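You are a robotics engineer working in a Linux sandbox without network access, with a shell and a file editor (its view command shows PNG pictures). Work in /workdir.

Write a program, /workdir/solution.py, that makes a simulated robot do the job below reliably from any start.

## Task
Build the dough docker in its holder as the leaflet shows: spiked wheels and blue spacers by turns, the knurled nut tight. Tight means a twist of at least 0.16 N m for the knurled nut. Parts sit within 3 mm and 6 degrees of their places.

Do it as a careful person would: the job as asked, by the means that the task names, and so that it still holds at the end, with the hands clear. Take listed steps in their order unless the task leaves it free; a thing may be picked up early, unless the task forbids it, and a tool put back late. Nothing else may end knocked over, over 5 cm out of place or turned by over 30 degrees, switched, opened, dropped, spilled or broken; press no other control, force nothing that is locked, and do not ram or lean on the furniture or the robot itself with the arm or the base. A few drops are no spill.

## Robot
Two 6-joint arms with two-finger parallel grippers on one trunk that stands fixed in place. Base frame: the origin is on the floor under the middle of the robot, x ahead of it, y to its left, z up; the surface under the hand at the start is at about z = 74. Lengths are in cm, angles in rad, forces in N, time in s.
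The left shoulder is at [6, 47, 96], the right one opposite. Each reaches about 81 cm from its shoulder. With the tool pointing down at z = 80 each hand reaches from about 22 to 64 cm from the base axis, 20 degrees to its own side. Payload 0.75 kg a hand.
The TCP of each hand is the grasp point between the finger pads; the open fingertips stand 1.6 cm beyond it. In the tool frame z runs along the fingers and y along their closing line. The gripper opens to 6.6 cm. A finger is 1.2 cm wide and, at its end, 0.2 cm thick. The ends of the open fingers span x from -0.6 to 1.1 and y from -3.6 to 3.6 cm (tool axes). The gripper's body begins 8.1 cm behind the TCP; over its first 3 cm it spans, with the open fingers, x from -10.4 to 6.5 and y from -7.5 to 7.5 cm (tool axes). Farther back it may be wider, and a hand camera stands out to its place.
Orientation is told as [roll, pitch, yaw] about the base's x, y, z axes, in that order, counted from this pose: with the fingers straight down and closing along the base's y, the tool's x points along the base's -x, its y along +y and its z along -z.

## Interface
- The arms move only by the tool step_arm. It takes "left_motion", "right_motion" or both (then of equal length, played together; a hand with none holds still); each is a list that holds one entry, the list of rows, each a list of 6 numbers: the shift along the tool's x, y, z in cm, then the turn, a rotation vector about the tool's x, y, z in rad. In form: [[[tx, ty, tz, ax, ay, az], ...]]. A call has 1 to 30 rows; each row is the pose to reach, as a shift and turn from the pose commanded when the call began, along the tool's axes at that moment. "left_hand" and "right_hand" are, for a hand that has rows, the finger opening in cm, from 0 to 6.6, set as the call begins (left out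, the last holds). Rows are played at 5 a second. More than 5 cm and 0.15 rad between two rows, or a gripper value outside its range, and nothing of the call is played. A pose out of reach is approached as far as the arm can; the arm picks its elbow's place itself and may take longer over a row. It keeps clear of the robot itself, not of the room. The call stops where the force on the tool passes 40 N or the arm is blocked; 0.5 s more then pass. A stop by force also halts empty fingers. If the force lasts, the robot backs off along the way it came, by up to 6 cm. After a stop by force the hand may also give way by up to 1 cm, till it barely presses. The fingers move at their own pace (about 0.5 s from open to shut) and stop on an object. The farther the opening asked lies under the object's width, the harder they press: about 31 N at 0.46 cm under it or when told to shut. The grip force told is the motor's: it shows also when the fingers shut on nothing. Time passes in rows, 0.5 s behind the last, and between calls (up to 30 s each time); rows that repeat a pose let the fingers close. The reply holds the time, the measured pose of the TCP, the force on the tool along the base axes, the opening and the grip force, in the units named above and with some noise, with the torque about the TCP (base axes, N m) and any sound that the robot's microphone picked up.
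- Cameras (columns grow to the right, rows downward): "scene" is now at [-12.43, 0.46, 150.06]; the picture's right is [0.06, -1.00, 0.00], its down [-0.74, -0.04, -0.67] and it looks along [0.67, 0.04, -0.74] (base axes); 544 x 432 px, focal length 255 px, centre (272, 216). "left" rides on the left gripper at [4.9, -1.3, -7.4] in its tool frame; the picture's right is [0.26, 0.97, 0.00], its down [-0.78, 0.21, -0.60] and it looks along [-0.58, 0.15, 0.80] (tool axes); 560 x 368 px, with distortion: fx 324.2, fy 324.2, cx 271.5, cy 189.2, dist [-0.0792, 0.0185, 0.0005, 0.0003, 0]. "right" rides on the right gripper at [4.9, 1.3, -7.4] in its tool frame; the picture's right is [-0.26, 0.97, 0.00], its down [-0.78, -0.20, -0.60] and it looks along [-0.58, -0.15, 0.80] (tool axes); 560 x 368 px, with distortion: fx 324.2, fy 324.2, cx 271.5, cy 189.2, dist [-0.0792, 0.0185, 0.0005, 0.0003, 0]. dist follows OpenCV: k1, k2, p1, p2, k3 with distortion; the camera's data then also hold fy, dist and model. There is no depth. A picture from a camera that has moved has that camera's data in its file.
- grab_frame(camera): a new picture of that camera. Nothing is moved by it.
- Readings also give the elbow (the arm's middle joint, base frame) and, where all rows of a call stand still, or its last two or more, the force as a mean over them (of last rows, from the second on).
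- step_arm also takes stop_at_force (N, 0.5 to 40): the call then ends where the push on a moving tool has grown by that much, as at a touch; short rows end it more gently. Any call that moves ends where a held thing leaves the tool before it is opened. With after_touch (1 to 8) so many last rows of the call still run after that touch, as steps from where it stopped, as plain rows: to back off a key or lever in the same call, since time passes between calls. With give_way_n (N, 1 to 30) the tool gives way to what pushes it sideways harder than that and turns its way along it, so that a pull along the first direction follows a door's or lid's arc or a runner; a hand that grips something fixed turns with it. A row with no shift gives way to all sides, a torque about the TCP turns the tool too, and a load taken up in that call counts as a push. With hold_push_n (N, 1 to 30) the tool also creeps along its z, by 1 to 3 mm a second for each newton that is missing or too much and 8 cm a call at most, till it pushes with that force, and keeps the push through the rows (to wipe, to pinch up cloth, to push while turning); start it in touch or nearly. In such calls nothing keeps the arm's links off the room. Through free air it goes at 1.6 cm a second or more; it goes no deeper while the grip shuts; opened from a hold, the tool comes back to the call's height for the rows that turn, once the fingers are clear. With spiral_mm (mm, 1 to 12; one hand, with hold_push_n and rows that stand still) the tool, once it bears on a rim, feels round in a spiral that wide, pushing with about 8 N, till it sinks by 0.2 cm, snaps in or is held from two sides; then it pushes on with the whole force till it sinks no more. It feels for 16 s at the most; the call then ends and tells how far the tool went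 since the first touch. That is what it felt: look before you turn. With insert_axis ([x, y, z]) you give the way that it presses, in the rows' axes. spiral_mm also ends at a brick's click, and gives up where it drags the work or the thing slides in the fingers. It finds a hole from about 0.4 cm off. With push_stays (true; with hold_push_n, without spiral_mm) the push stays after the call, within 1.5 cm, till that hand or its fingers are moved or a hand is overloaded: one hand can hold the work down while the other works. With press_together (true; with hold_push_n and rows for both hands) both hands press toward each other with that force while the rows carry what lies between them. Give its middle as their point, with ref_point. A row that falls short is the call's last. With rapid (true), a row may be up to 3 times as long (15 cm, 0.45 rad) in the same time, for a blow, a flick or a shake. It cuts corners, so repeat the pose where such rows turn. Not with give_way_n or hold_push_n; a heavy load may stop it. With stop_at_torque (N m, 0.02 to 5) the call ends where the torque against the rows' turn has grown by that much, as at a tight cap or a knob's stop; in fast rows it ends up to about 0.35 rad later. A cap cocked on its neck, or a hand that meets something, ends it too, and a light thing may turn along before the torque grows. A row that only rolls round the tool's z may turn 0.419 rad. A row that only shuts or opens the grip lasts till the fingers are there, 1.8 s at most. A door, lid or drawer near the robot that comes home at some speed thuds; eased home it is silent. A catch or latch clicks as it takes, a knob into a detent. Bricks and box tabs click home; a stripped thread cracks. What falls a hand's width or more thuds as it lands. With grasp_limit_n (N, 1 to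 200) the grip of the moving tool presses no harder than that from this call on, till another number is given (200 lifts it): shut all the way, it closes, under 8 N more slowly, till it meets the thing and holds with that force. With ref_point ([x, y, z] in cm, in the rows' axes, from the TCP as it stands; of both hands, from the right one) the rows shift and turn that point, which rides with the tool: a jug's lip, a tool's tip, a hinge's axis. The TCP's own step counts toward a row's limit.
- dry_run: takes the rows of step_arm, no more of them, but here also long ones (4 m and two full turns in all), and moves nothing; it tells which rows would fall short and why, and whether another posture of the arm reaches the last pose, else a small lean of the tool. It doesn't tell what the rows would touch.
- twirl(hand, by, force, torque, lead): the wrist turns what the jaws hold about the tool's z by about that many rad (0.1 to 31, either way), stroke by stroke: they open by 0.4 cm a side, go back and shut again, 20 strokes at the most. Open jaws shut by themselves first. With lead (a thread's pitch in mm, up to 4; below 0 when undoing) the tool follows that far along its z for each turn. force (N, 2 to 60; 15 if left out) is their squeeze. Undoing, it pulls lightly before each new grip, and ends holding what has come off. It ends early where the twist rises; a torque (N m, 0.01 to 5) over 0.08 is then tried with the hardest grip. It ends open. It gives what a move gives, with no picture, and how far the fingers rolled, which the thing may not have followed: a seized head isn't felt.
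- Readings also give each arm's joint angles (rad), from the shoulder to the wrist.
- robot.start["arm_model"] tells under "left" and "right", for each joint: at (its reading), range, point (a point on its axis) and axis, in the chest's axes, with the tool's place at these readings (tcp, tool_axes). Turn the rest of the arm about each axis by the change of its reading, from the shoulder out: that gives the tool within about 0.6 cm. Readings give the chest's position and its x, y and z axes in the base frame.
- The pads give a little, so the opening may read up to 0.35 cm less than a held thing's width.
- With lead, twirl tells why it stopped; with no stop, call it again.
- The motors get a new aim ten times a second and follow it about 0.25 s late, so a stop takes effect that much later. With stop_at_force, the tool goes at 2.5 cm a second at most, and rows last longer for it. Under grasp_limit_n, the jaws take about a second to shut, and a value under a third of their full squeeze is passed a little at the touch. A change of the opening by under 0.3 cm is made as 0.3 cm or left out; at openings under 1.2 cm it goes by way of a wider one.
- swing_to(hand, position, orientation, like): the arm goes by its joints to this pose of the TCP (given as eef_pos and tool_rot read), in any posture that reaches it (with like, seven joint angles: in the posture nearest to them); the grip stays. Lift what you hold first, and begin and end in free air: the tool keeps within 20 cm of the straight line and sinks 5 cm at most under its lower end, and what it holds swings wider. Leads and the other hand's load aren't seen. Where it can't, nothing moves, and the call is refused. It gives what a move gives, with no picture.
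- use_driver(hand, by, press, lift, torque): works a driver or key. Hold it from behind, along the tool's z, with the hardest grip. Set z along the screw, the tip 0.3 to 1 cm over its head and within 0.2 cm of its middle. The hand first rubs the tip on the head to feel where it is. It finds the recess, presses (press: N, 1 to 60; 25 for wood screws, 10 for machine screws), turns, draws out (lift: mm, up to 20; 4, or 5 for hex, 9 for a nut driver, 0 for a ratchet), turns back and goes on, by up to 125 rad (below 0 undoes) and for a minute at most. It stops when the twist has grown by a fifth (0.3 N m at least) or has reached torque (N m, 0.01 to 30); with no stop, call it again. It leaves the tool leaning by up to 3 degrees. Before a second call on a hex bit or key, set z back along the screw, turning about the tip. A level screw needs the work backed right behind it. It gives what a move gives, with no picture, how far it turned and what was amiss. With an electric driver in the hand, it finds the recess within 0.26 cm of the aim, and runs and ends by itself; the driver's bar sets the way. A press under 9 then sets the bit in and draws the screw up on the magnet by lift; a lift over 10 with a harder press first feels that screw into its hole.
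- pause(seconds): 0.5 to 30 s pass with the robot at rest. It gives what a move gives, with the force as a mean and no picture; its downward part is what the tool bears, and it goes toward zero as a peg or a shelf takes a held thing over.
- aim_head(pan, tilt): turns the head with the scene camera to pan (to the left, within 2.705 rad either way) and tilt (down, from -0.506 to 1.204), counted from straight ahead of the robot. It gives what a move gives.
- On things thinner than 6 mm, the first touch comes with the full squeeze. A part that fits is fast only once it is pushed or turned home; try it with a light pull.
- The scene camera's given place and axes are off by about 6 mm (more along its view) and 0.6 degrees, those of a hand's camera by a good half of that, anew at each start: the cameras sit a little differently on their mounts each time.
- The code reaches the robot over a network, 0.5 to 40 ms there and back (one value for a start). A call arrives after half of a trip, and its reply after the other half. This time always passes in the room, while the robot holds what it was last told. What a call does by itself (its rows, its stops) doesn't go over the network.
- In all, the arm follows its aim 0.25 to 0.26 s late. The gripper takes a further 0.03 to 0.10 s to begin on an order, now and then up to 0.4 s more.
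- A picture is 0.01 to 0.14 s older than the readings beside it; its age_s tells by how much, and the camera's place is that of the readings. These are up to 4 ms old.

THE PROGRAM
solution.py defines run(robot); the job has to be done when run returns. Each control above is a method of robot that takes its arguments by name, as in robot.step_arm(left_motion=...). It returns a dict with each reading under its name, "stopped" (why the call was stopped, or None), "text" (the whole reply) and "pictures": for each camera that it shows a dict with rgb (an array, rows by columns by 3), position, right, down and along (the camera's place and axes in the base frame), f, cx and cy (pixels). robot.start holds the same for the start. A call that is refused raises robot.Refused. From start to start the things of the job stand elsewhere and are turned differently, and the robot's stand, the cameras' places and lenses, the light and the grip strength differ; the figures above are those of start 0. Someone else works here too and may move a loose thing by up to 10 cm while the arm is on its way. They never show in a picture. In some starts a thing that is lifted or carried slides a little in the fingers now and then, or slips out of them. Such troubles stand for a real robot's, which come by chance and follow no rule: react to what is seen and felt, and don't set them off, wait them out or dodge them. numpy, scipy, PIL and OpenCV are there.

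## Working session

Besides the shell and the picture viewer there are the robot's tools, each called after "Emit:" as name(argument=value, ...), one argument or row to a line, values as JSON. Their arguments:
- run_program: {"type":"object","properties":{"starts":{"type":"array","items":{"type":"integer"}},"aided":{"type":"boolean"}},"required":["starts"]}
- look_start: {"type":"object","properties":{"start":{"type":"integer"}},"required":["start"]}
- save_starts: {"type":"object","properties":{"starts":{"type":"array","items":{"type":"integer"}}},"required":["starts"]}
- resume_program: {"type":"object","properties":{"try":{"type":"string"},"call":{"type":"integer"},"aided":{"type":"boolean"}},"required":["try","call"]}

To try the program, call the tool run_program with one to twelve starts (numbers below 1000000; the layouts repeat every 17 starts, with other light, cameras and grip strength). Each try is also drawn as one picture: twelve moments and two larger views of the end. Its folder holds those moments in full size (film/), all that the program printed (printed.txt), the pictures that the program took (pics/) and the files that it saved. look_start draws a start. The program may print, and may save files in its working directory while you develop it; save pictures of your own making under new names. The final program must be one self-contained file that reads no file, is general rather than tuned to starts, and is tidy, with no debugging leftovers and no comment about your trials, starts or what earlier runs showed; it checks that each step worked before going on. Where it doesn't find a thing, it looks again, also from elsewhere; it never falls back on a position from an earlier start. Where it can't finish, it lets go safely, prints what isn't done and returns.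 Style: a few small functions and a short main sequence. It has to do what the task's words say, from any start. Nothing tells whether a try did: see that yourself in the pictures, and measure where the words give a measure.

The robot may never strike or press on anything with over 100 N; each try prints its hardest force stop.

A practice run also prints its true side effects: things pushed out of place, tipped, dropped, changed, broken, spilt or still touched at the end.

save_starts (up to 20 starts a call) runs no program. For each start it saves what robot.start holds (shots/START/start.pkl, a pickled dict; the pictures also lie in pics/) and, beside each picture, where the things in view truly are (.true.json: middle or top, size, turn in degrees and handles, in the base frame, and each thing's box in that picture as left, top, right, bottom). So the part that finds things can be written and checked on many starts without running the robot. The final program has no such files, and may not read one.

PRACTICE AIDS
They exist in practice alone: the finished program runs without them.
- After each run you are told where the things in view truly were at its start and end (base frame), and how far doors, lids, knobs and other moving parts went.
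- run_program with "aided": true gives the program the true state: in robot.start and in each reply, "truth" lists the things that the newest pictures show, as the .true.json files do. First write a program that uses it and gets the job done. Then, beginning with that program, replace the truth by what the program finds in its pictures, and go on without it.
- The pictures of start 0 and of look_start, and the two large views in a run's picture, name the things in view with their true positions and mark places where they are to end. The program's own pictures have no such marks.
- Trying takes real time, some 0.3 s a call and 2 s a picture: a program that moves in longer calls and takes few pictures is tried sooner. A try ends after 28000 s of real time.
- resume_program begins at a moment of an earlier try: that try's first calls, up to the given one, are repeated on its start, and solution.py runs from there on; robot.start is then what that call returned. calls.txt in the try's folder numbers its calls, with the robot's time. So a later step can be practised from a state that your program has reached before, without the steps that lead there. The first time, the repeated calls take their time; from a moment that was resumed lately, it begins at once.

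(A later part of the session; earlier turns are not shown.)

```bash
cd /workdir; ls; wc -l src/*.py; cat src/h_pick.py
```

```text
dev
pics
runs
shots
solution.py
src
src_old
src_v1
src_v2
src_v3
src_v4
src_v5
src_v6
src_v7
src_v8
src_v9
start0
tools
trace.txt
v
   91 src/a_geo.py
  114 src/b_models.py
  130 src/c_view.py
  212 src/d_arm.py
   76 src/e_maps.py
  337 src/f_bench.py
   90 src/g_survey.py
  182 src/h_pick.py
  110 src/i_holder.py
   59 src/j_tip.py
  136 src/k_frame.py
   91 src/l_thread.py
   99 src/m_nut.py
   54 src/n_main.py
 1781 total


# ---------------------------------------------------------------- picking up and putting down

PAD_X, HOVER = 0.3, shift(z=-4.5)
LEANS = (0, 0.2, 0.45, 0.65, -0.3)
FAR_LEANS = (0, 0.3, -0.3, 0.6, -0.6, -0.75, -0.9)


def table_grip(point, yaw, lean, pad_x=PAD_X):
    """The tool pose whose pads lie over a point of the table, with the fingertips just clear of it."""
    height = 0.12 + 0.5 * abs(np.sin(lean)) + 0.55 * np.cos(lean)
    return tool(point + (0, 0, height), yaw, lean) @ shift(-pad_x, 0, -1.1)


def righting(kind, held):
    """The lean that has a part in the hand most nearly upright, and by how much that falls short."""
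    x, _, z = held[:3, 2] * (1 if kind.name == "nut" else -np.sign(held[2, 2]))
    lean = np.clip(np.arctan2(x, -z), min(FAR_LEANS), max(LEANS))
    return lean, np.arccos(min(1, x * np.sin(lean) - z * np.cos(lean)))


def part_grips(thing, ways):
    """The grips on a round part for some (cost, arm, lean), best those that can set it upright.

    On a wheel each finger lies between two spikes.
    """
    yaws = heading(thing.pose) + (YAWS[1::2] if thing.kind is WHEEL else YAWS)
    grips = [(cost, arm, table_grip(thing.pose[:3, 3], yaw, lean)) for cost, arm, lean in ways for yaw in yaws]
    return [Option(cost + 20 * righting(thing.kind, inverse(grip) @ thing.pose @ thing.kind.lying)[1], arm,
                   [grip @ HOVER, grip], 2 * thing.kind.radius) for cost, arm, grip in grips]


def withdraw(arm, width):
    """Lets go and backs out along the fingers."""
    arm.let_go(wide(width))
    arm.slide(arm.pose @ HOVER)


def shut_on(arm, width, **options):
    """Squeezes a thing of some width; unless the fingers meet it, the hand backs out again."""
    arm.grip(width - 0.75, **options)
    if arm.squeeze < 7 or arm.opening > width + 0.2:
        withdraw(arm, width)
        raise Unfinished("the fingers did not get hold")


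def take(arm, grip, width, feel=1.2):
    for short in (2.8, 1.6):
        arm.slide(grip @ shift(z=-short), wide(width))
    arm.land(grip, feel)
    shut_on(arm, width)


def refit(view, thing):
    """Fits a thing as it was known to lie, else in every other way and leaning; tells whether that succeeded."""
    kinds = RESTS[thing.kind.name]
    alike = [(kind, thing.pose, 0.005) for kind in kinds if kind.height == thing.kind.height]
    others = [(kind, thing.pose @ turn(z=yaw), 0.1) for kind in kinds if kind.radius for yaw in kind.turns]
    for guesses in (alike, others):
        fits = [(view.seek(kind.solids, pose, [0.6, 0.6, 0.2, tilt, tilt, 0.1], 1.0, (8, 5, 3, 2)), kind)
                for kind, pose, tilt in guesses]
        if good := [(fit.support / kind.least, kind, fit.pose) for fit, kind in fits if fit.support > kind.least]:
            _, thing.kind, thing.pose = max(good, key=lambda entry: entry[0])
            return True
    return False


def measure(bench, arm, thing):
    """Looks at a thing from close by and gives it as it lies now."""
    view = bench.look(arm)
    bench.note(view)
    found = min(bench.lying(thing.kind), key=lambda other: apart(other, thing), default=None)
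    if found and apart(found, thing) < 3:
        if refit(view, found):
            return found
        bench.things.remove(found)
    raise Unfinished(f"the {thing.kind.name} is not where it was")


def approach(bench, things, grips):
    """Brings a hand to the first pose of the best of all grips(thing), and looks at that thing from there.

    Gives the thing and the option for it as it lies now, or twice None if no option can be taken.
    """
    for _ in range(4):
        options = [(thing, option) for thing in things if (option := bench.choose(grips(thing), but=[thing]))]
        if not options:
            return None, None
        thing, option = min(options, key=lambda entry: entry[1].cost)
        arm, kind = option.arm, thing.kind
        bench.travel(arm, option.poses[0], OPEN if option.width else 0)
        things = [thing := measure(bench, arm, thing)]
        option = bench.choose([one for one in grips(thing) if one.arm is arm and arm.miss(one.poses[0]) < 2.5], things)
        if option and thing.kind is kind:
            return thing, option
    raise Unfinished(f"found no good grip on the {kind.name}")


def pick(bench, things, grips):
    """Takes up one of some things by the best of all grips(thing); gives the arm that holds it, or None."""
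    thing, option = approach(bench, things, grips)
    if option is None or not option.arm.is_allowed(option.poses[1]):
        return None
    arm, (_, grip) = option.arm, option.poses
    take(arm, grip, option.width)
    bench.things.remove(thing)
    pose = inverse(arm.pose) @ lifted(thing.pose, arm.pose[2, 3] - grip[2, 3])
    arm.held = Thing(UPRIGHT[thing.kind.name], pose @ thing.kind.lying)
    if (under := thing.kind.radius + 0.6 - gap(ROBOT_BASE, thing.pose[:3, 3])) > 0:
        arm.slide(shift(under, 0, 0.2) @ arm.pose)
    arm.slide(lifted(arm.pose, 5))
    return arm


def put_down(bench, arm, toward, avoid=()):
    """Lays what a hand holds on a free spot of the table, well in reach of the arm toward."""
    kind, held = arm.held.kind, arm.held.pose
    spots = GRID[::12, ::12].reshape(-1, 2)
    obstacles = bench.obstacles() + [footprint(thing)[0] for thing in avoid]
    room = np.min([gap(obstacle, spots) for obstacle in obstacles] + [bench.room[cell(spots)] - 4], axis=0)
    free = np.minimum(room, bench.inside(spots)) > (kind.radius or 8) + 3
    costs = 0.3 * np.maximum(norm(spots - toward.shoulder[:2], axis=1) - 52, 0) + 0.05 * norm(spots - arm.pose[:2, 3], axis=1)
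    costs += 0.5 * np.maximum(29 - spots[:, 0], 0)
    rests = ([table_grip(np.zeros(3), 0, righting(kind, held)[0])] if kind.radius else
             [lying @ inverse(held) for lying in [frame.lying for frame in LYING_FRAMES] + [shift(-8, 0, -FOOT)]])
    poses = [(cost, on_table(*spot, yaw) @ rest)
             for cost, spot in zip(costs[free], spots[free]) for yaw in YAWS[::2] for rest in rests]
    option = bench.choose([Option(cost, arm, [lifted(pose, 5), lifted(pose, 2)]) for cost, pose in poses if pose[2, 2] < -0.6])
    if option is None:
        raise Unfinished(f"no free spot for the {kind.name}")
    bench.travel(arm, option.poses[0])
    arm.land(lifted(option.poses[0], -4.9))
    place = arm.pose @ held
    withdraw(arm, arm.opening)
    if kind is FRAME:
        kind = max(LYING_FRAMES, key=lambda frame: (place @ inverse(frame.lying))[2, 2])
    elif kind is NUT and abs(place[2, 2]) < 0.4:
        kind = NUT_ON_RIM
    place = place @ inverse(kind.lying)
    bench.things.append(Thing(kind, on_table(*place[:2, 3], heading(place))))


def drags(bench, thing):
    """Ways to set shut fingers on a round part's middle or leading edge and draw it to where it has more room."""
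    kind, point, options = thing.kind, thing.pose[:3, 3], []
    edge = (min(kind.radius, 1.7) - 0.25) * (kind.height < 2 * kind.radius)
    obstacles = [obstacle for obstacle in bench.obstacles([thing]) if obstacle.top > point[2] + 0.3]
    for way in ring(6, 0, 12):
        track = np.linspace(point, point + way, 5)
        room = np.min([gap(obstacle, track) for obstacle in obstacles] + [bench.room[cell(track)], bench.inside(track)], axis=0)
        if room.min() > min(room[0], kind.radius) - 0.2:
            options += [Option(abs(lean) + ahead - min(room[-1], 10), arm, [grip @ HOVER, grip, shift(*way) @ grip], 0)
                        for lean in FAR_LEANS for yaw in YAWS for arm in bench.free_arms(point) for ahead in (0, edge)
                        for grip in [table_grip(point + ahead * way / norm(way) + (0, 0, kind.height), yaw, lean)]]
    return options


def drag_out(bench, things):
    """Draws one of some round parts out of a spot where no hand can grip it."""
    thing, option = approach(bench, things, lambda thing: drags(bench, thing))
    if option is None:
        raise Unfinished("no part is to be had that is needed now")
    arm, (_, start, end) = option.arm, option.poses
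    arm.slide(start @ shift(z=-1.6))
    arm.land(start, 0.9)
    arm.sink(lifted(end, arm.pose[2, 3] - end[2, 3] - 0.35))
    arm.slide(end @ HOVER)
    view = bench.look_at(thing.pose[:3, 3], 26)
    bench.things.remove(thing)
    if view:
        bench.note(view)
    search(bench)


def move_part(bench, things, toward=None, avoid=()):
    """Brings one of some round parts to a better spot, with whichever hand can."""
    ways = [(abs(abs(lean) - 0.25), arm, lean) for arm in bench.arms if not arm.held for lean in FAR_LEANS]
    if arm := pick(bench, things, lambda thing: part_grips(thing, ways)):
        put_down(bench, arm, toward or arm, avoid)
    else:
        drag_out(bench, things)
```

```bash
cd /workdir; cat src/d_arm.py; cat dev/edge.py
```

```text
# ---------------------------------------------------------------- the arms

UPPER_ARM, FOREARM, HAND = np.array([5.955, 0, 30]), 30.0, 19.98
LOWEST = np.array([-3.0, -1.7, 0.3, -3.0, 0.15, -3.03])
HIGHEST = np.array([3.0, 1.215, 3.05, 3.0, 2.17, 3.03])
SPARE = np.array([0.1, 0.04, 0.33, 0.2, 0.15, 0.1])
OPEN = 6.6
# Balls (x, y, z, radius) that enclose the hand, and a finger whose pad lies at y = 0.
HAND_BALLS = np.array([(0, 5.5, -9.2, 2.4), (0, -5.5, -9.2, 2.4), (0, 0, -10, 3.2), (4.7, 1, -8.6, 2.2),
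                       (4.7, -1, -8.6, 2.2), (-6, 0, -12.2, 3), (-10, 0, -12.2, 4.2), (0, 0, -15, 4), (0, 0, -20, 4)])
FINGER_BALLS = np.array([(0.3, 0.1, 1.2, 0.55), (0.25, 0.45, 0.2, 0.9), (0.1, 0.9, -1.6, 1.4),
                         (0, 1.5, -4.2, 2.3), (0, 2, -7, 2.3)])


class Arm:
    """An arm with soft, sticky joints whose readings are off by fixed errors.

    Joints are given as they are read; poses as they truly are.
    """

    def __init__(self, robot, side, errors):
        self.robot, self.side = robot, side
        self.sign = 1 if side == "left" else -1
        self.shoulder = np.array([6, 47 * self.sign, 96.0])
        self.rest = tool((34, 42 * self.sign, TABLE + 27), np.pi - 0.5 * self.sign)
        self.errors = errors  # of the six joints, then of the camera's mount
        self.sag = np.zeros(6)
        self.held = None  # a thing, with its pose in the tool's axes
        self.read(robot.start)
        self.aim = self.forward(self.joints)
        self.mount = inverse(self.aim) @ camera_pose(robot.start["pictures"][side])
        self.mount[:3, 3] = 4.855, -1.29 * self.sign, -7.385

    def links(self, joints):
        """The poses of the elbow and of the TCP."""
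        elbow = shift(*self.shoulder) @ turn(z=joints[0]) @ turn(y=joints[1]) @ shift(*UPPER_ARM) @ turn(y=joints[2])
        wrist = elbow @ shift(z=FOREARM) @ turn(z=joints[3]) @ turn(y=joints[4]) @ turn(z=joints[5])
        return elbow, wrist @ shift(z=HAND)

    def forward(self, joints):
        return self.links(joints)[1]

    def backward(self, pose):
        x, y, z = pose[:3, 3] - HAND * pose[:3, 2] - self.shoulder
        upper, kink = norm(UPPER_ARM), np.arctan2(UPPER_ARM[0], UPPER_ARM[2])
        bend = np.arccos(np.clip((x * x + y * y + z * z - upper ** 2 - FOREARM ** 2) / (2 * upper * FOREARM), -1, 1))
        pitch = np.arctan2(np.hypot(x, y), z) - np.arctan2(FOREARM * np.sin(bend), upper + FOREARM * np.cos(bend))
        wrist = turn(y=-pitch - bend) @ turn(z=-np.arctan2(y, x)) @ pose
        return np.array([np.arctan2(y, x), pitch - kink, bend + kink, np.arctan2(wrist[1, 2], wrist[0, 2]),
                         np.arccos(np.clip(wrist[2, 2], -1, 1)), np.arctan2(wrist[2, 1], -wrist[2, 0])])

    def joints_for(self, pose):
        return self.backward(pose) - self.errors[:6]

    def reaches(self, pose, spare=1.0):
        joints = self.joints_for(pose)
        return (joints > LOWEST + spare * SPARE).all() and (joints < HIGHEST - spare * SPARE).all()

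    def is_allowed(self, pose):
        """Whether the robot, which keeps clear of its own body, lets the hand go to a pose and a little nearer."""
        aim = shift(-0.5, 0, -0.3) @ self.forward(self.joints_for(pose) - self.sag)
        reply = self.robot.dry_run(**{self.side + "_motion": [[step_between(self.aim, aim).tolist()]]})
        return "robot's body" not in reply["text"]

    def eased(self, pose, point):
        """The pose, leaned about a point toward the shoulder as far as the arm's reach asks."""
        axis = np.cross((0, 0, 1), self.shoulder - point)
        for lean in (0, 0.1, 0.2):
            leaned = shift(*point) @ turn(*lean * axis / norm(axis)) @ shift(*-point) @ pose
            if self.reaches(leaned):
                break
        return leaned

    @property
    def pose(self):
        return self.forward(self.joints + self.errors[:6])

    def camera(self, joints, errors):
        return self.forward(joints + errors[:6]) @ self.mount @ moved(errors[6:])

    def balls(self, joints, opening=None, bare=False):
        """Balls that enclose the forearm, the hand and, unless bare, its load."""
        elbow, pose = self.links(joints + self.errors[:6])
        finger = FINGER_BALLS + (0, (self.opening if opening is None else opening) / 2, 0, 0)
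        hand = np.r_[HAND_BALLS, finger, finger * (1, -1, 1, 1)]
        if self.held and not bare:
            kind = self.held.kind
            load = FRAME_BALLS if kind is FRAME else np.array([(0, 0, kind.height / 2, kind.radius)])
            hand = np.r_[hand, np.c_[apply(self.held.pose, load[:, :3]), load[:, 3]]]
        forearm = apply(elbow, [(0, 0, z) for z in (0, 8, 16, 24)])
        return np.r_[np.c_[apply(pose, hand[:, :3]), hand[:, 3]], np.c_[forearm, [4] * 4]]

    def path(self, stops):
        """Joint angles through some stops, as far apart as rows may be."""
        path = [stops[0]]
        for stop in stops[1:]:
            fine = [self.forward(joints) for joints in np.linspace(path[-1], stop, 7)]
            steps = np.array([step_between(*pair) for pair in zip(fine, fine[1:])])
            count = 6 * max(norm(steps[:, :3], axis=1).max() / 4.7, norm(steps[:, 3:], axis=1).max() / 0.14)
            path += list(np.linspace(path[-1], stop, int(count) + 2)[1:])
        return path

    def steadied(self, joints):
        """Like the given joint angles, but such that a frame that hangs from the fingers stays upright."""
        if not (self.held and self.opening < 1.5 and self.held.kind is FRAME):
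            return joints
        frame = self.forward(joints + self.errors[:6]) @ self.held.pose
        steady = self.joints_for(upright(frame[:3, 3], heading(frame)) @ inverse(self.held.pose))
        return np.clip(np.r_[steady[:5], joints[5]], LOWEST, HIGHEST)

    def read(self, reply):
        pose = shift(*reply[self.side + "_eef_pos"])
        pose[:3, :3] = Rotation.from_euler("xyz", reply[self.side + "_tool_rot"]).as_matrix()
        self.joints = self.backward(pose @ turn(y=np.pi))
        self.opening, self.squeeze = reply[self.side + "_opening"], reply[self.side + "_gripper_force"]
        self.push, self.twist = reply[self.side + "_contact_force"][2], pose[:3, 2] @ reply[self.side + "_torque"]
        self.stopped = reply.get("stopped") or ""

    def look(self):
        picture = self.robot.grab_frame(camera=self.side)["pictures"][self.side]
        return View(picture, self.camera(self.joints, self.errors))

    def friction(self, joints):
        """How far the aim must lead each joint to move it."""
        reach = norm(self.forward(joints)[:2, 3] - self.shoulder[:2])
        return np.array([4, 2 + 0.15 * reach, 4.5, 1.5, 1.5, 4]) / 1000

    def play(self, aims, opening=None, **options):
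        """Plays the aims as rows; tells whether all were played."""
        for first in range(0, len(aims), 30):
            rows = aims[first:first + 30]
            call = {self.side + "_motion": [[step_between(self.aim, pose).tolist() for pose in rows]]}
            if opening is not None:
                call[self.side + "_hand"] = float(opening)
            reply = self.robot.step_arm(**call, **options)
            self.read(reply)
            short = self.stopped or "out of reach" in reply["text"]
            if "measured one" in self.stopped:
                self.aim = self.forward(self.joints)
            else:
                self.aim = self.forward(self.joints - self.sag) if short or "hold_push_n" in options else rows[-1]
            if self.held and self.squeeze < 4:
                self.let_go(OPEN)
                raise Unfinished(f"something slipped out of the {self.side} hand")
            if short:
                return False
        return True

    def grip(self, opening, **options):
        self.play([self.aim] * 4, opening, **options)

    def let_go(self, opening):
        self.held = None
        self.grip(opening)

    def roll(self, angle, pace=0.41, **options):
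        """Turns the last joint alone to an angle."""
        by = angle - self.backward(self.aim)[5]
        steps = np.linspace(0, by, int(abs(by) / pace) + 2)
        return self.play([self.aim @ turn(z=step) for step in steps], **options)

    def follow(self, path, opening=None, free=True):
        """Moves through a list of joint angles, leading each joint by its friction.

        In free air, what is left of the lag is taken as the sag of the joints.
        """
        aims, before = [self.aim], self.joints
        for joints in np.clip(path, LOWEST, HIGHEST):
            way = np.sign(joints - before) * (abs(joints - before) > 0.0008)
            lead, before = way * self.friction(joints), joints
            aim = self.forward(joints - self.sag + lead)
            step = step_between(aims[-1], aim)
            aims += [aim] if norm(step[:3]) < 4.9 and norm(step[3:]) < 0.147 else line(aims[-1], aim, 4.5)
        played = self.play(aims[1:] + aims[-1:], opening)
        if played and free:
            self.sag += (self.joints - joints) * abs(way)
        return played

    def slide(self, goal, opening=None, free=True, pitch=1.5):
        """Moves straight to a pose."""
        return self.follow([self.joints_for(pose) for pose in line(self.pose, goal, pitch)], opening, free)

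    def miss(self, goal):
        step = step_between(self.pose, goal)
        return max(norm(step[:3]), 6 * norm(step[3:]))

    def settle(self, goal, within=0.1, tries=4):
        """Moves straight to a pose and corrects till the readings show that it is there."""
        for _ in range(tries):
            if self.miss(goal) < within:
                return True
            self.slide(goal)
        return self.miss(goal) < within

    def sink(self, goal):
        """Comes slowly down to a pose; tells how high over it the hand stays."""
        self.slide(goal, free=False, pitch=0.7)
        return self.pose[2, 3] - goal[2, 3]

    def land(self, goal, feel=1.2):
        """Comes down till the hand bears on something, at most by feel under a pose, and eases off there."""
        free = self.push
        for depth in np.arange(-0.3, feel + 0.1, 0.3):
            before = self.pose[2, 3]
            lag = self.sink(lifted(goal, -depth))
            if self.push > free + 7 or (lag > 0.3 and before - self.pose[2, 3] < 0.12):
                break
        goal = lifted(goal, self.pose[2, 3] - goal[2, 3])
        if self.sink(lifted(goal, 0.05)) > 0.1:
            self.sink(goal)
def shove(b,kind,x,y):
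    a=b.left if y>0 else b.right
    ways=[(0,a,-0.6)]
    assert pick(b,b.lying(kind),lambda t:part_grips(t,ways))
    g=table_grip(np.array([22.5,y,TABLE]),0,-0.6)
    b.travel(a,lifted(g,5)); a.land(g); withdraw(a,a.opening); a.grip(0)
    r=kind.radius if kind is not WHEEL else 2.3
    p=lambda x,z=0.25: table_grip(np.array([x+r+0.5,y,TABLE+z]),0,-0.6)
    a.slide(p(24,3)); a.slide(p(24)); a.slide(p(x),pitch=0.7); a.settle(p(x)); a.slide(p(x+4,3)); a.look()
    say('SHOVED',kind.name,tr(kind.name,(x,y)))
def experiment(b):
    trace('is_allowed',lambda r,a,p:(r,),cls=Arm)
    for kind,x,y in CASES:
        shove(b,kind,x,y)
        b.note(b.look_at(np.array([18,y,TABLE]),26,0.55))
        for k in range(4):
            try:
                if b.missing(): say('MISSING'); b.note(b.look_at(np.array([18,y,TABLE]),24,0.55))
                t=min(b.lying(kind),key=lambda t:norm(t.pose[:2,3]-(x,y))); say('KNOWN',t.pose[:2,3])
                if t.pose[0,3]>22: break
                move_part(b,[t])
            except Unfinished as e: say('FAILED',e)
        b.look_at(np.array([22,y,TABLE]),25,0.5); say('RESULT',kind.name,tr(kind.name,(x,y)))
    clear_hands(b)
def search(b): return not b.missing()
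CASES=[(WHEEL,18.9,31),(SPACER,18.9,-16),(WHEEL,17.8,30),(SPACER,18.5,-22),(SPACER,19.4,12)]
```

```bash
cd /workdir; cp -r src src_v10; cat src/f_bench.py; cat src/g_survey.py
```

```text
# ---------------------------------------------------------------- the bench and what lies on it

# A way to do something: the poses that an arm goes through, and the width of what it grips.
Option = namedtuple("Option", "cost arm poses width", defaults=(None,))
YAWS = np.radians(range(0, 360, 15))
ROBOT_BASE = Obstacle(shift(-33, 0, 0), (50, 70), 0.6, 84.0)
ON_TABLE = np.array([1, 1, 0.05, 0.005, 0.005, 0.2])


def footprint(thing):
    """What a thing that lies or stands on the table keeps a hand away from."""
    if thing.kind is HOLDER:
        return [Obstacle(thing.pose, (12.5, 5), 0, TABLE + 0.7),
                Obstacle(thing.pose @ SOCKET, (0, 0), RING_RADIUS, TABLE + RING_TOP),
                Obstacle(thing.pose @ shift(7.2), (1.25, 2.2), 0, TABLE + 10.9)]
    if thing.kind.radius:
        return [Obstacle(thing.pose, (0, 0), thing.kind.radius, thing.pose[2, 3] + thing.kind.height)]
    boxes = [(solid.corners.min(0), solid.corners.max(0)) for solid in thing.kind.solids]
    return [Obstacle(thing.pose @ shift(*(low + high) / 2), (high - low)[:2] / 2, 0, TABLE + high[2])
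            for low, high in boxes]


def gap(obstacle, points):
    """How far points lie beside an obstacle."""
    flat = (points[..., :2] - obstacle.pose[:2, 3]) @ obstacle.pose[:2, :2]
    beyond = abs(flat) - obstacle.half
    return norm(np.maximum(beyond, 0), axis=-1) + np.minimum(beyond.max(-1), 0) - obstacle.radius


def apart(thing, other):
    return norm((thing.pose - other.pose)[:2, 3])


def overlaps(thing, others, margin):
    """Whether a thing's outline comes within a margin of any of the others."""
    corners = apply(thing.pose, np.vstack([solid.corners for solid in thing.kind.solids]))
    return any(gap(obstacle, corners).min() < margin for other in others for obstacle in footprint(other))


def likeness(joints, postures, falloff):
    """A cost for being near any of some postures."""
    return sum(3 * np.exp(-falloff * norm(joints - posture)) for posture in postures)


def wide(width):
    """The opening with which to come at a thing."""
    return min(OPEN, width + 1.8)


class Bench:
    """Both arms, what is known of the table, and how to get about over it."""

    def __init__(self, robot):
        self.robot = robot
        self.state = np.zeros(30)  # the errors of both arms, the holder's x, y and yaw, and the head's errors in these
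        self.doubt = np.diag(np.r_[([0.02] * 3 + [0.05] * 3 + [0.3] * 3 + [0.004] * 3) * 2, [1.2, 1.2, 0.015] * 2] ** 2)
        self.left, self.right = Arm(robot, "left", self.state[:12]), Arm(robot, "right", self.state[12:24])
        self.arms = [self.left, self.right]
        self.holder = None
        self.things = []
        self.built = []
        self.bare = np.zeros(GRID.shape[:2], bool)
        self.seen = np.zeros(GRID.shape[:2], bool)
        self.room = 50 - GRID[..., 0]  # how far each place is from the leaflet
        self.shunned = []  # postures in which the present step went wrong
        self.asides = [0.0, 0.0]  # how far beside its place the axle's top has been seen
        self.chance = np.random.default_rng(0)

    @property
    def seat(self):
        return self.holder.pose @ SEAT

    @property
    def stack_top(self):
        """The height of the stack's top, from the axle's tip."""
        return COLLAR + sum(kind.height for kind in self.built)

    def free_arms(self, point):
        """The arms that hold nothing, the nearest to a point first."""
        return sorted((arm for arm in self.arms if not arm.held), key=lambda arm: norm(arm.shoulder - point))

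    def loose(self):
        """How many things of each name should be lying on the table."""
        return (Counter(kind.name for kind in ORDER[len(self.built):])
                - Counter(arm.held.kind.name for arm in self.arms if arm.held))

    def missing(self):
        return self.loose() - Counter(thing.kind.name for thing in self.things)

    def lying(self, kind):
        return [thing for thing in self.things if thing.kind.name == kind.name]

    def frame_is_out(self):
        """Whether the frame is known to lie on the table or to be in a hand."""
        return bool(self.lying(FRAME)) or any(arm.held and arm.held.kind is FRAME for arm in self.arms)

    def way_upright(self, top, within=0.3):
        """The shift across the holder from the axle's top to where that is mostly seen, with the frame upright.

        This sighting counts toward that place if it lies within some distance of it.
        """
        across = self.seat[:3, 1]
        aside = across @ (top - self.seat[:3, 3])
        if abs(aside - np.median(self.asides[-13:])) < within:
            self.asides.append(aside)
        return across * (np.median(self.asides[-13:]) - aside)

    def inside(self, points):
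        """How far points lie within the table top, as far as it has been seen."""
        top = np.zeros(self.bare.shape, np.uint8)
        cv2.fillConvexPoly(top, cv2.convexHull(cv2.findNonZero(cv2.erode(np.uint8(self.bare), disc(1)))), 1)
        return cv2.distanceTransform(top, cv2.DIST_L2, 5)[cell(points)] * CELL

    def from_leaflet(self, points):
        """How far points lie in front of the leaflet, which leans back, or beside it."""
        return self.room[cell(points)] + 0.25 * (points[:, 2] - TABLE)

    def other(self, arm):
        return self.right if arm is self.left else self.left

    def obstacles(self, but=()):
        """All that stands in a hand's way but the given things; the holder's fork and the handle in it always do."""
        obstacles = [ROBOT_BASE] + [part for thing in self.things if thing not in but for part in footprint(thing)]
        if self.holder:
            plate, socket, fork = footprint(self.holder)
            stack = [socket]
            if not self.frame_is_out():
                stack = [socket._replace(radius=WHEEL.radius, top=self.seat[2, 3] + self.stack_top + WHEEL.height),
                         socket._replace(radius=1.4, top=self.seat[2, 3])]
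                obstacles.append(Obstacle(self.holder.pose @ shift(4), (7, 0), 1.3, TABLE + 11.4))
            obstacles += [fork] + [plate, *stack] * (self.holder not in but)
        return obstacles

    def clearance(self, balls, obstacles, others):
        """The least gap between some balls and the obstacles, the leaflet or the other arm's balls."""
        centres, radii = balls[:, :3], balls[:, 3]
        beside = np.array([gap(obstacle, centres) for obstacle in obstacles] + [self.from_leaflet(centres)])
        above = centres[:, 2] - np.array([obstacle.top for obstacle in obstacles] + [TABLE + 27])[:, None]
        gaps = np.hypot(np.maximum(beside, 0), np.maximum(above, 0)) + np.minimum(np.maximum(beside, above), 0)
        between = norm(centres[:, None] - others[:, :3], axis=2) - others[:, 3]
        return (np.minimum(gaps.min(0), between.min(1)) - radii).min()

    def choose(self, options, but=()):
        """The cheapest option whose poses are all in reach and clear once an empty other hand is parked, or None."""
        obstacles, ranked = self.obstacles(but), []
        for option in options:
            arm = option.arm
            if all(arm.reaches(pose) for pose in option.poses):
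                path = [arm.joints_for(pose) for pose in option.poses]
                strain = np.maximum(0, 3 - np.minimum(path - LOWEST, HIGHEST - np.array(path)) / SPARE).max(0).sum()
                effort = 0.3 * abs(path[0] - arm.joints).max() + 0.3 * strain + likeness(path[0], self.shunned, 2)
                ranked.append((option.cost + effort, option, path))
        best, least = None, np.inf
        for cost, option, path in sorted(ranked, key=lambda entry: entry[0]):
            if cost < least:
                balls = np.vstack([option.arm.balls(joints, option.width and wide(option.width)) for joints in path])
                other = self.other(option.arm)
                others = other.balls(other.joints if other.held else other.joints_for(other.rest), bare=other.held in but)
                room = self.clearance(balls, obstacles, others)
                cost += 2 * max(0, 1.2 - room)
                if room > 0 and cost < least:
                    best, least = option._replace(cost=cost), cost
        return best

    def route(self, arm, goal):
        """Joint angles that lead to a pose without touching anything, by a detour if need be."""
        obstacles = self.obstacles() + [Obstacle(np.eye(4), (200, 200), 0, TABLE)]
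        start, end, rest = arm.joints, arm.joints_for(goal), arm.joints_for(arm.rest)
        others = self.other(arm).balls(self.other(arm).joints)
        at_ends = min(self.clearance(arm.balls(joints), obstacles, others) for joints in (start, end))
        lifts = [np.array([0, -lift, 0, 0, 0, 0]) for lift in (0.12, 0.25, 0.4, 0.6)]
        back = arm.joints_for(arm.pose @ shift(z=-8))
        asides = self.chance.normal(0, 0.3, (40, 6))
        detours = ([[]] + [stops for lift in lifts for stops in ([(start + end) / 2 + lift], [start + lift, end + lift])]
                   + [[back, end + lift] for lift in lifts] + [[start + lift, rest, end + lift] for lift in lifts]
                   + [[(start + end) / 2 + aside] for aside in asides])
        tried = []
        for stops in detours:
            path = arm.path(np.clip([start, *stops, end], LOWEST, HIGHEST))
            path = arm.path([start, *map(arm.steadied, path[1:-1]), path[-1]])
            checked = path[1:] + [(one + two) / 2 for one, two in zip(path, path[1:])]
            tried.append((self.clearance(np.vstack([arm.balls(joints) for joints in checked]), obstacles, others), path[1:]))
            if tried[-1][0] >= min(2.5, at_ends - 0.3):
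                break
        room, path = max(tried, key=lambda entry: entry[0])
        if room < min(0.7, at_ends - 0.5):
            raise Unfinished(f"no free way for the {arm.side} arm")
        return path

    def travel(self, arm, goal, opening=None):
        """Takes a hand through free air to a pose, first parking the other if it is empty."""
        if goal is not arm.rest and not self.other(arm).held:
            self.park(self.other(arm))
        for _ in range(3):
            if arm.follow(self.route(arm, goal), opening):
                return
        raise Unfinished(f"the {arm.side} arm was stopped on its way")

    def park(self, arm):
        if arm.miss(arm.rest) > 5:
            self.travel(arm, arm.rest)

    def look(self, arm):
        """A picture by a hand's camera, with the fingers marked as hiding what is behind them."""
        view = arm.look()
        view.hide(finger_solids(arm.opening), arm.pose)
        return view

    def work(self):
        """The solids of the holder and of what stands in it."""
        stack = [Solid(lathed((2.8, COLLAR), (2.8, 0)))] * (len(self.built) > 1)
        return HOLDER.solids + placed(SEAT, FRAME.solids + stack) * bool(self.built)

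    def find_holder(self, view, spread):
        """The holder's pose by its plate; what stands on the plate tells which way round it is."""
        solids, fits = self.work(), []
        starts = [pose @ turn(z=yaw) @ shift(along) for _, pose in Overhead(view).matches(HOLDER, 0.3)[:2]
                  for yaw in (0, np.pi) for along in (0, -1.2, 1.2)]
        for start in starts + ([self.holder.pose] if self.holder else []):
            fit = view.fit(solids, start, spread, (14, 10, 7, 5, 3, 2))
            rest = view.fit([Solid(PLATE)] + solids[1:], fit.pose, [0.03] * 3 + [0.001] * 3, (2,))
            fits.append((fit.support + rest.support, fit))
        return max(fits, key=lambda entry: entry[0])[1] if fits else best_of([])

    def is_credible(self, view, overhead, thing, score):
        """Whether a patch of colour can be taken for a missing thing, and not for print on the holder or leaflet."""
        kind, point = thing.kind, thing.pose[:3, 3]
        sight = np.linspace(point, view.pose[:3, 3], 30)
        if not (self.missing()[kind.name] and AREA[cell(point)] and self.from_leaflet(sight).min() > 1):
            return False
        bare = overhead.share(thing.pose, kind.radius + 0.8, kind.radius + 1.4)
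        if kind.name in ("wheel", "nut") and gap(Obstacle(self.holder.pose @ shift(y=-3.6), (2.5, 0.5), 0.5, TABLE), point) < 0:
            return False
        return bare > 0.9 if kind is NUT else kind is SPACER or (score > 0.55 and (bare > 0.5 or kind is not WHEEL))

    def enter(self, view, overhead, thing, score, found):
        """Enters a thing whose outline is seen, or a missing one by its colour alone; tells whether it did."""
        kind, point = thing.kind, thing.pose[:3, 3]
        if gap(footprint(self.holder)[0], point) < 0:
            ray = view.pose[:3, 3] - point
            thing.pose = shift(*ray * PLATE[:, 2].max() / ray[2]) @ thing.pose
        fit = view.fit(kind.solids, thing.pose, ON_TABLE, (5, 3, 2))
        same = [old for old in self.lying(kind) if old not in found and (not kind.radius or apart(old, thing) < 3)]
        if fit.support > kind.least + 0.05 * (not kind.radius):
            thing.pose = fit.pose
        elif same or not self.is_credible(view, overhead, thing, score):
            return False
        self.things = [old for old in self.things if old not in same] + [thing]
        return True

    def note(self, view):
        """Enters the loose things that a view shows, and drops those that have left their place."""
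        view.hide(self.work()[1:], self.holder.pose)
        overhead, found = Overhead(view, gap(footprint(self.holder)[0], GRID) < 0.4), []
        self.things = [old for old in self.things if overhead.share(old.pose, 0, (old.kind.radius or 4) + 1) < 0.97]
        for group in [LYING_FRAMES] * ("frame" in self.loose()) + [[WHEEL], [SPACER], [NUT]]:
            matches = [(score, Thing(kind, pose)) for kind in group
                       for score, pose in overhead.matches(kind, 0.3)[:9 if kind.radius else 1]]
            for score, thing in sorted(matches, key=lambda match: -match[0]):
                point = thing.pose[:3, 3]
                taken = any(not thing.kind.radius or gap(part, point) < 0.7 for other in found for part in footprint(other))
                if self.room[cell(point)] > 1 and not taken and self.enter(view, overhead, thing, score, found):
                    found.append(thing)
        self.things = [thing for thing in self.things
                       if thing in self.lying(thing.kind)[::-1][:self.loose()[thing.kind.name]]]
        self.bare[overhead.seen] = overhead.table[overhead.seen]
        self.seen |= cv2.erode(np.uint8(overhead.seen), disc(2)) > 0

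    def viewpoints(self, arm, point, distance, slant=0.0):
        """Poses from which the camera sees a point in front of the fingers, best at some slant."""
        sight = arm.mount[:3, 3] + distance * np.array([-np.sin(0.43), 0, np.cos(0.43)])
        poses = [(abs(abs(lean - 0.43) - slant), tool(point, yaw, lean) @ shift(*-sight))
                 for yaw in YAWS for lean in (-0.45, -0.2, 0.1, 0.4, 0.7, 0.95)]
        return [Option(cost, arm, [pose]) for cost, pose in poses if (pose @ arm.mount)[0, 3] > 23 + 10 * slant]

    def look_at(self, point, distance, slant=0.0):
        """Looks at a point with the free hand that is best placed for it, if any is."""
        option = self.choose([one for arm in self.free_arms(point) for one in self.viewpoints(arm, point, distance, slant)])
        if option:
            self.travel(option.arm, option.poses[0], OPEN)
        return option and self.look(option.arm)

    def learn(self, predict, seen, noise):
        """Kalman update of the state by a pose seen in a camera's axes; refuses a wild one."""
        state = self.state.copy()
        for _ in range(3):
            expected = predict(state)
            slopes = np.array([step_between(expected, predict(state + 1e-5 * unit)) for unit in np.eye(30)]).T / 1e-5
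            miss = step_between(expected, seen) + slopes @ (state - self.state)
            weight = inverse(slopes @ self.doubt @ slopes.T + noise)
            gain = self.doubt @ slopes.T @ weight
            state = self.state + gain @ miss
        if miss @ weight @ miss > 40:
            return False
        self.state[:] = state
        self.doubt -= gain @ slopes @ self.doubt
        return True

    def errors_in(self, state, arm):
        return state[:12] if arm is self.left else state[12:24]

    def learn_mount(self, arm):
        """Finds how the camera sits on its mount, from the outline of the fingers."""
        view = arm.look()
        fits = [view.fit(finger_solids(arm.opening), arm.pose @ shift(*offset), [0.4] * 3 + [0.008] * 3, (24, 16, 10, 6, 3, 2))
                for offset in block(*[(-0.3, 0, 0.3)] * 3)]
        fit = best_of(fits)
        return fit.support > 0.85 and self.learn(
            lambda state: inverse(arm.mount @ moved(self.errors_in(state, arm)[6:])), inverse(view.pose) @ fit.pose,
            fit.covariance + np.diag([0.01] * 3 + [0.004] * 3) ** 2)

    def learn_from_holder(self, arm, view):
        """Learns the arm's errors and the holder's place from a view of the holder."""
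        def predict(state):
            return inverse(arm.camera(arm.joints, self.errors_in(state, arm))) @ on_table(*state[24:27])

        fit = self.find_holder(view, [1.5] * 3 + [0.06] * 3)
        fit = fit.support > 0.6 and view.fit(self.work(), fit.pose, [3] * 3 + [0.1] * 3, (4, 3, 2))
        if not fit or fit.support < 0.68 or np.trace(fit.covariance[:3, :3]) > 0.1:
            return False
        noise = fit.covariance + np.diag([0.12, 0.12, 0.25, 0.015, 0.015, 0.005]) ** 2
        if not self.learn(predict, inverse(view.pose) @ fit.pose, noise):
            return False
        view.pose = arm.camera(arm.joints, arm.errors)
        self.holder = Thing(HOLDER, on_table(*self.state[24:27]))
        return True

    def learn_from_head(self, view, seen):
        """Takes the holder's place anew from where the head sees it, less the head's errors."""
        self.state[24:27] = np.r_[seen[:2, 3], heading(seen)] - self.state[27:]
        self.doubt[24:27] = -self.doubt[27:]
        self.doubt[:, 24:27] = -self.doubt[:, 27:]
        self.doubt[24:27, 24:27] += np.diag([0.2, 0.2, 0.01]) ** 2
        self.holder = Thing(HOLDER, on_table(*self.state[24:27]))
        view.pose = self.holder.pose @ inverse(on_table(*seen[:2, 3], heading(seen))) @ view.pose


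# ---------------------------------------------------------------- getting to know the bench

def learn_mounts(bench):
    """Looks at each hand's fingers against the table, from its rest or from further in."""
    for arm in bench.arms:
        for inward in (0, 8, 16):
            bench.travel(arm, shift(y=-inward * arm.sign) @ arm.rest, OPEN)
            if bench.learn_mount(arm):
                break


def head_view(bench):
    for arm in bench.arms:
        bench.park(arm)
    picture = bench.robot.grab_frame(camera="scene")["pictures"]["scene"]
    return View(picture, camera_pose(picture))


def find_leaflet(bench, view):
    """Keeps the hands from the wide, light, printed patches in the far half of the table."""
    overhead = Overhead(view)
    light = np.uint8(overhead.light & (GRID[..., 0] > 45) & (abs(GRID[..., 1]) < 45))
    light = cv2.morphologyEx(light, cv2.MORPH_OPEN, disc(0.5))
    outlines = cv2.findContours(light, cv2.RETR_EXTERNAL, cv2.CHAIN_APPROX_SIMPLE)[0]
    free = np.ones_like(light)
    for outline in outlines:
        patch = cv2.fillPoly(np.zeros_like(light), [outline], 1) > 0
        if patch.sum() * CELL ** 2 > 85 and overhead.printed[patch].mean() > 0.75:
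            cv2.fillConvexPoly(free, cv2.convexHull(outline), 0)
    outside, inside = (cv2.distanceTransform(side, cv2.DIST_L2, 5) * CELL for side in (free, 1 - free))
    bench.room = np.minimum(outside, 50) - inside


def locate_holder(bench):
    """Finds the holder with the head's camera, turning the head if need be; gives that view."""
    for pan, tilt in ((0, 0.9), (0.15, 1.0), (-0.15, 0.8), (0, 0.7)):
        view = head_view(bench)
        fit = bench.find_holder(view, [2, 2, 0.3, 0.01, 0.01, 0.1])
        if fit.support > 0.5:
            bench.learn_from_head(view, fit.pose)
            return view
        bench.robot.aim_head(pan=pan, tilt=tilt)
    raise Unfinished("the holder is not to be seen")


def calibrate(bench, arm, count):
    """Learns an arm's errors and the holder's place from some views of the holder, in unlike postures."""
    used, failed = [], 0
    while len(used) - failed < count:
        option = bench.choose([one._replace(cost=one.cost + likeness(arm.joints_for(one.poses[0]), used, 1))
                               for one in bench.viewpoints(arm, bench.holder.pose[:3, 3], 33)])
        if option is None or failed == 5:
            raise Unfinished(f"the {arm.side} camera does not find the holder")
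        bench.travel(arm, option.poses[0], OPEN)
        used.append(arm.joints)
        view = bench.look(arm)
        if bench.learn_from_holder(arm, view):
            bench.note(view)
        elif (failed := failed + 1) % 2 == 0:
            locate_holder(bench)


def search(bench):
    """Looks over the table where it is least seen, then at a slant, till all loose things are known; tells if they are."""
    area = AREA & (bench.room > 1)
    for distance, slant in ((30, 0), (26, 0.55)):
        while bench.missing():
            unseen = cv2.blur(np.float32(area & ~bench.seen), (61, 61)) * (area & ~bench.seen)
            unseen /= 1 + (GRID[..., 1] / 30) ** 2
            if unseen.max() < 0.02:
                break
            spot = GRID.reshape(-1, 2)[unseen.argmax()]
            view = bench.look_at(np.r_[spot, TABLE], distance, slant)
            if view:
                bench.note(view)
            bench.seen |= norm(GRID - spot, axis=2) < 6
        bench.seen[:] = False
    return not bench.missing()


def survey(bench):
    learn_mounts(bench)
    view = locate_holder(bench)
    find_leaflet(bench, view)
    bench.note(view)
    for arm in bench.arms:
        calibrate(bench, arm, 3)
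    search(bench)
```

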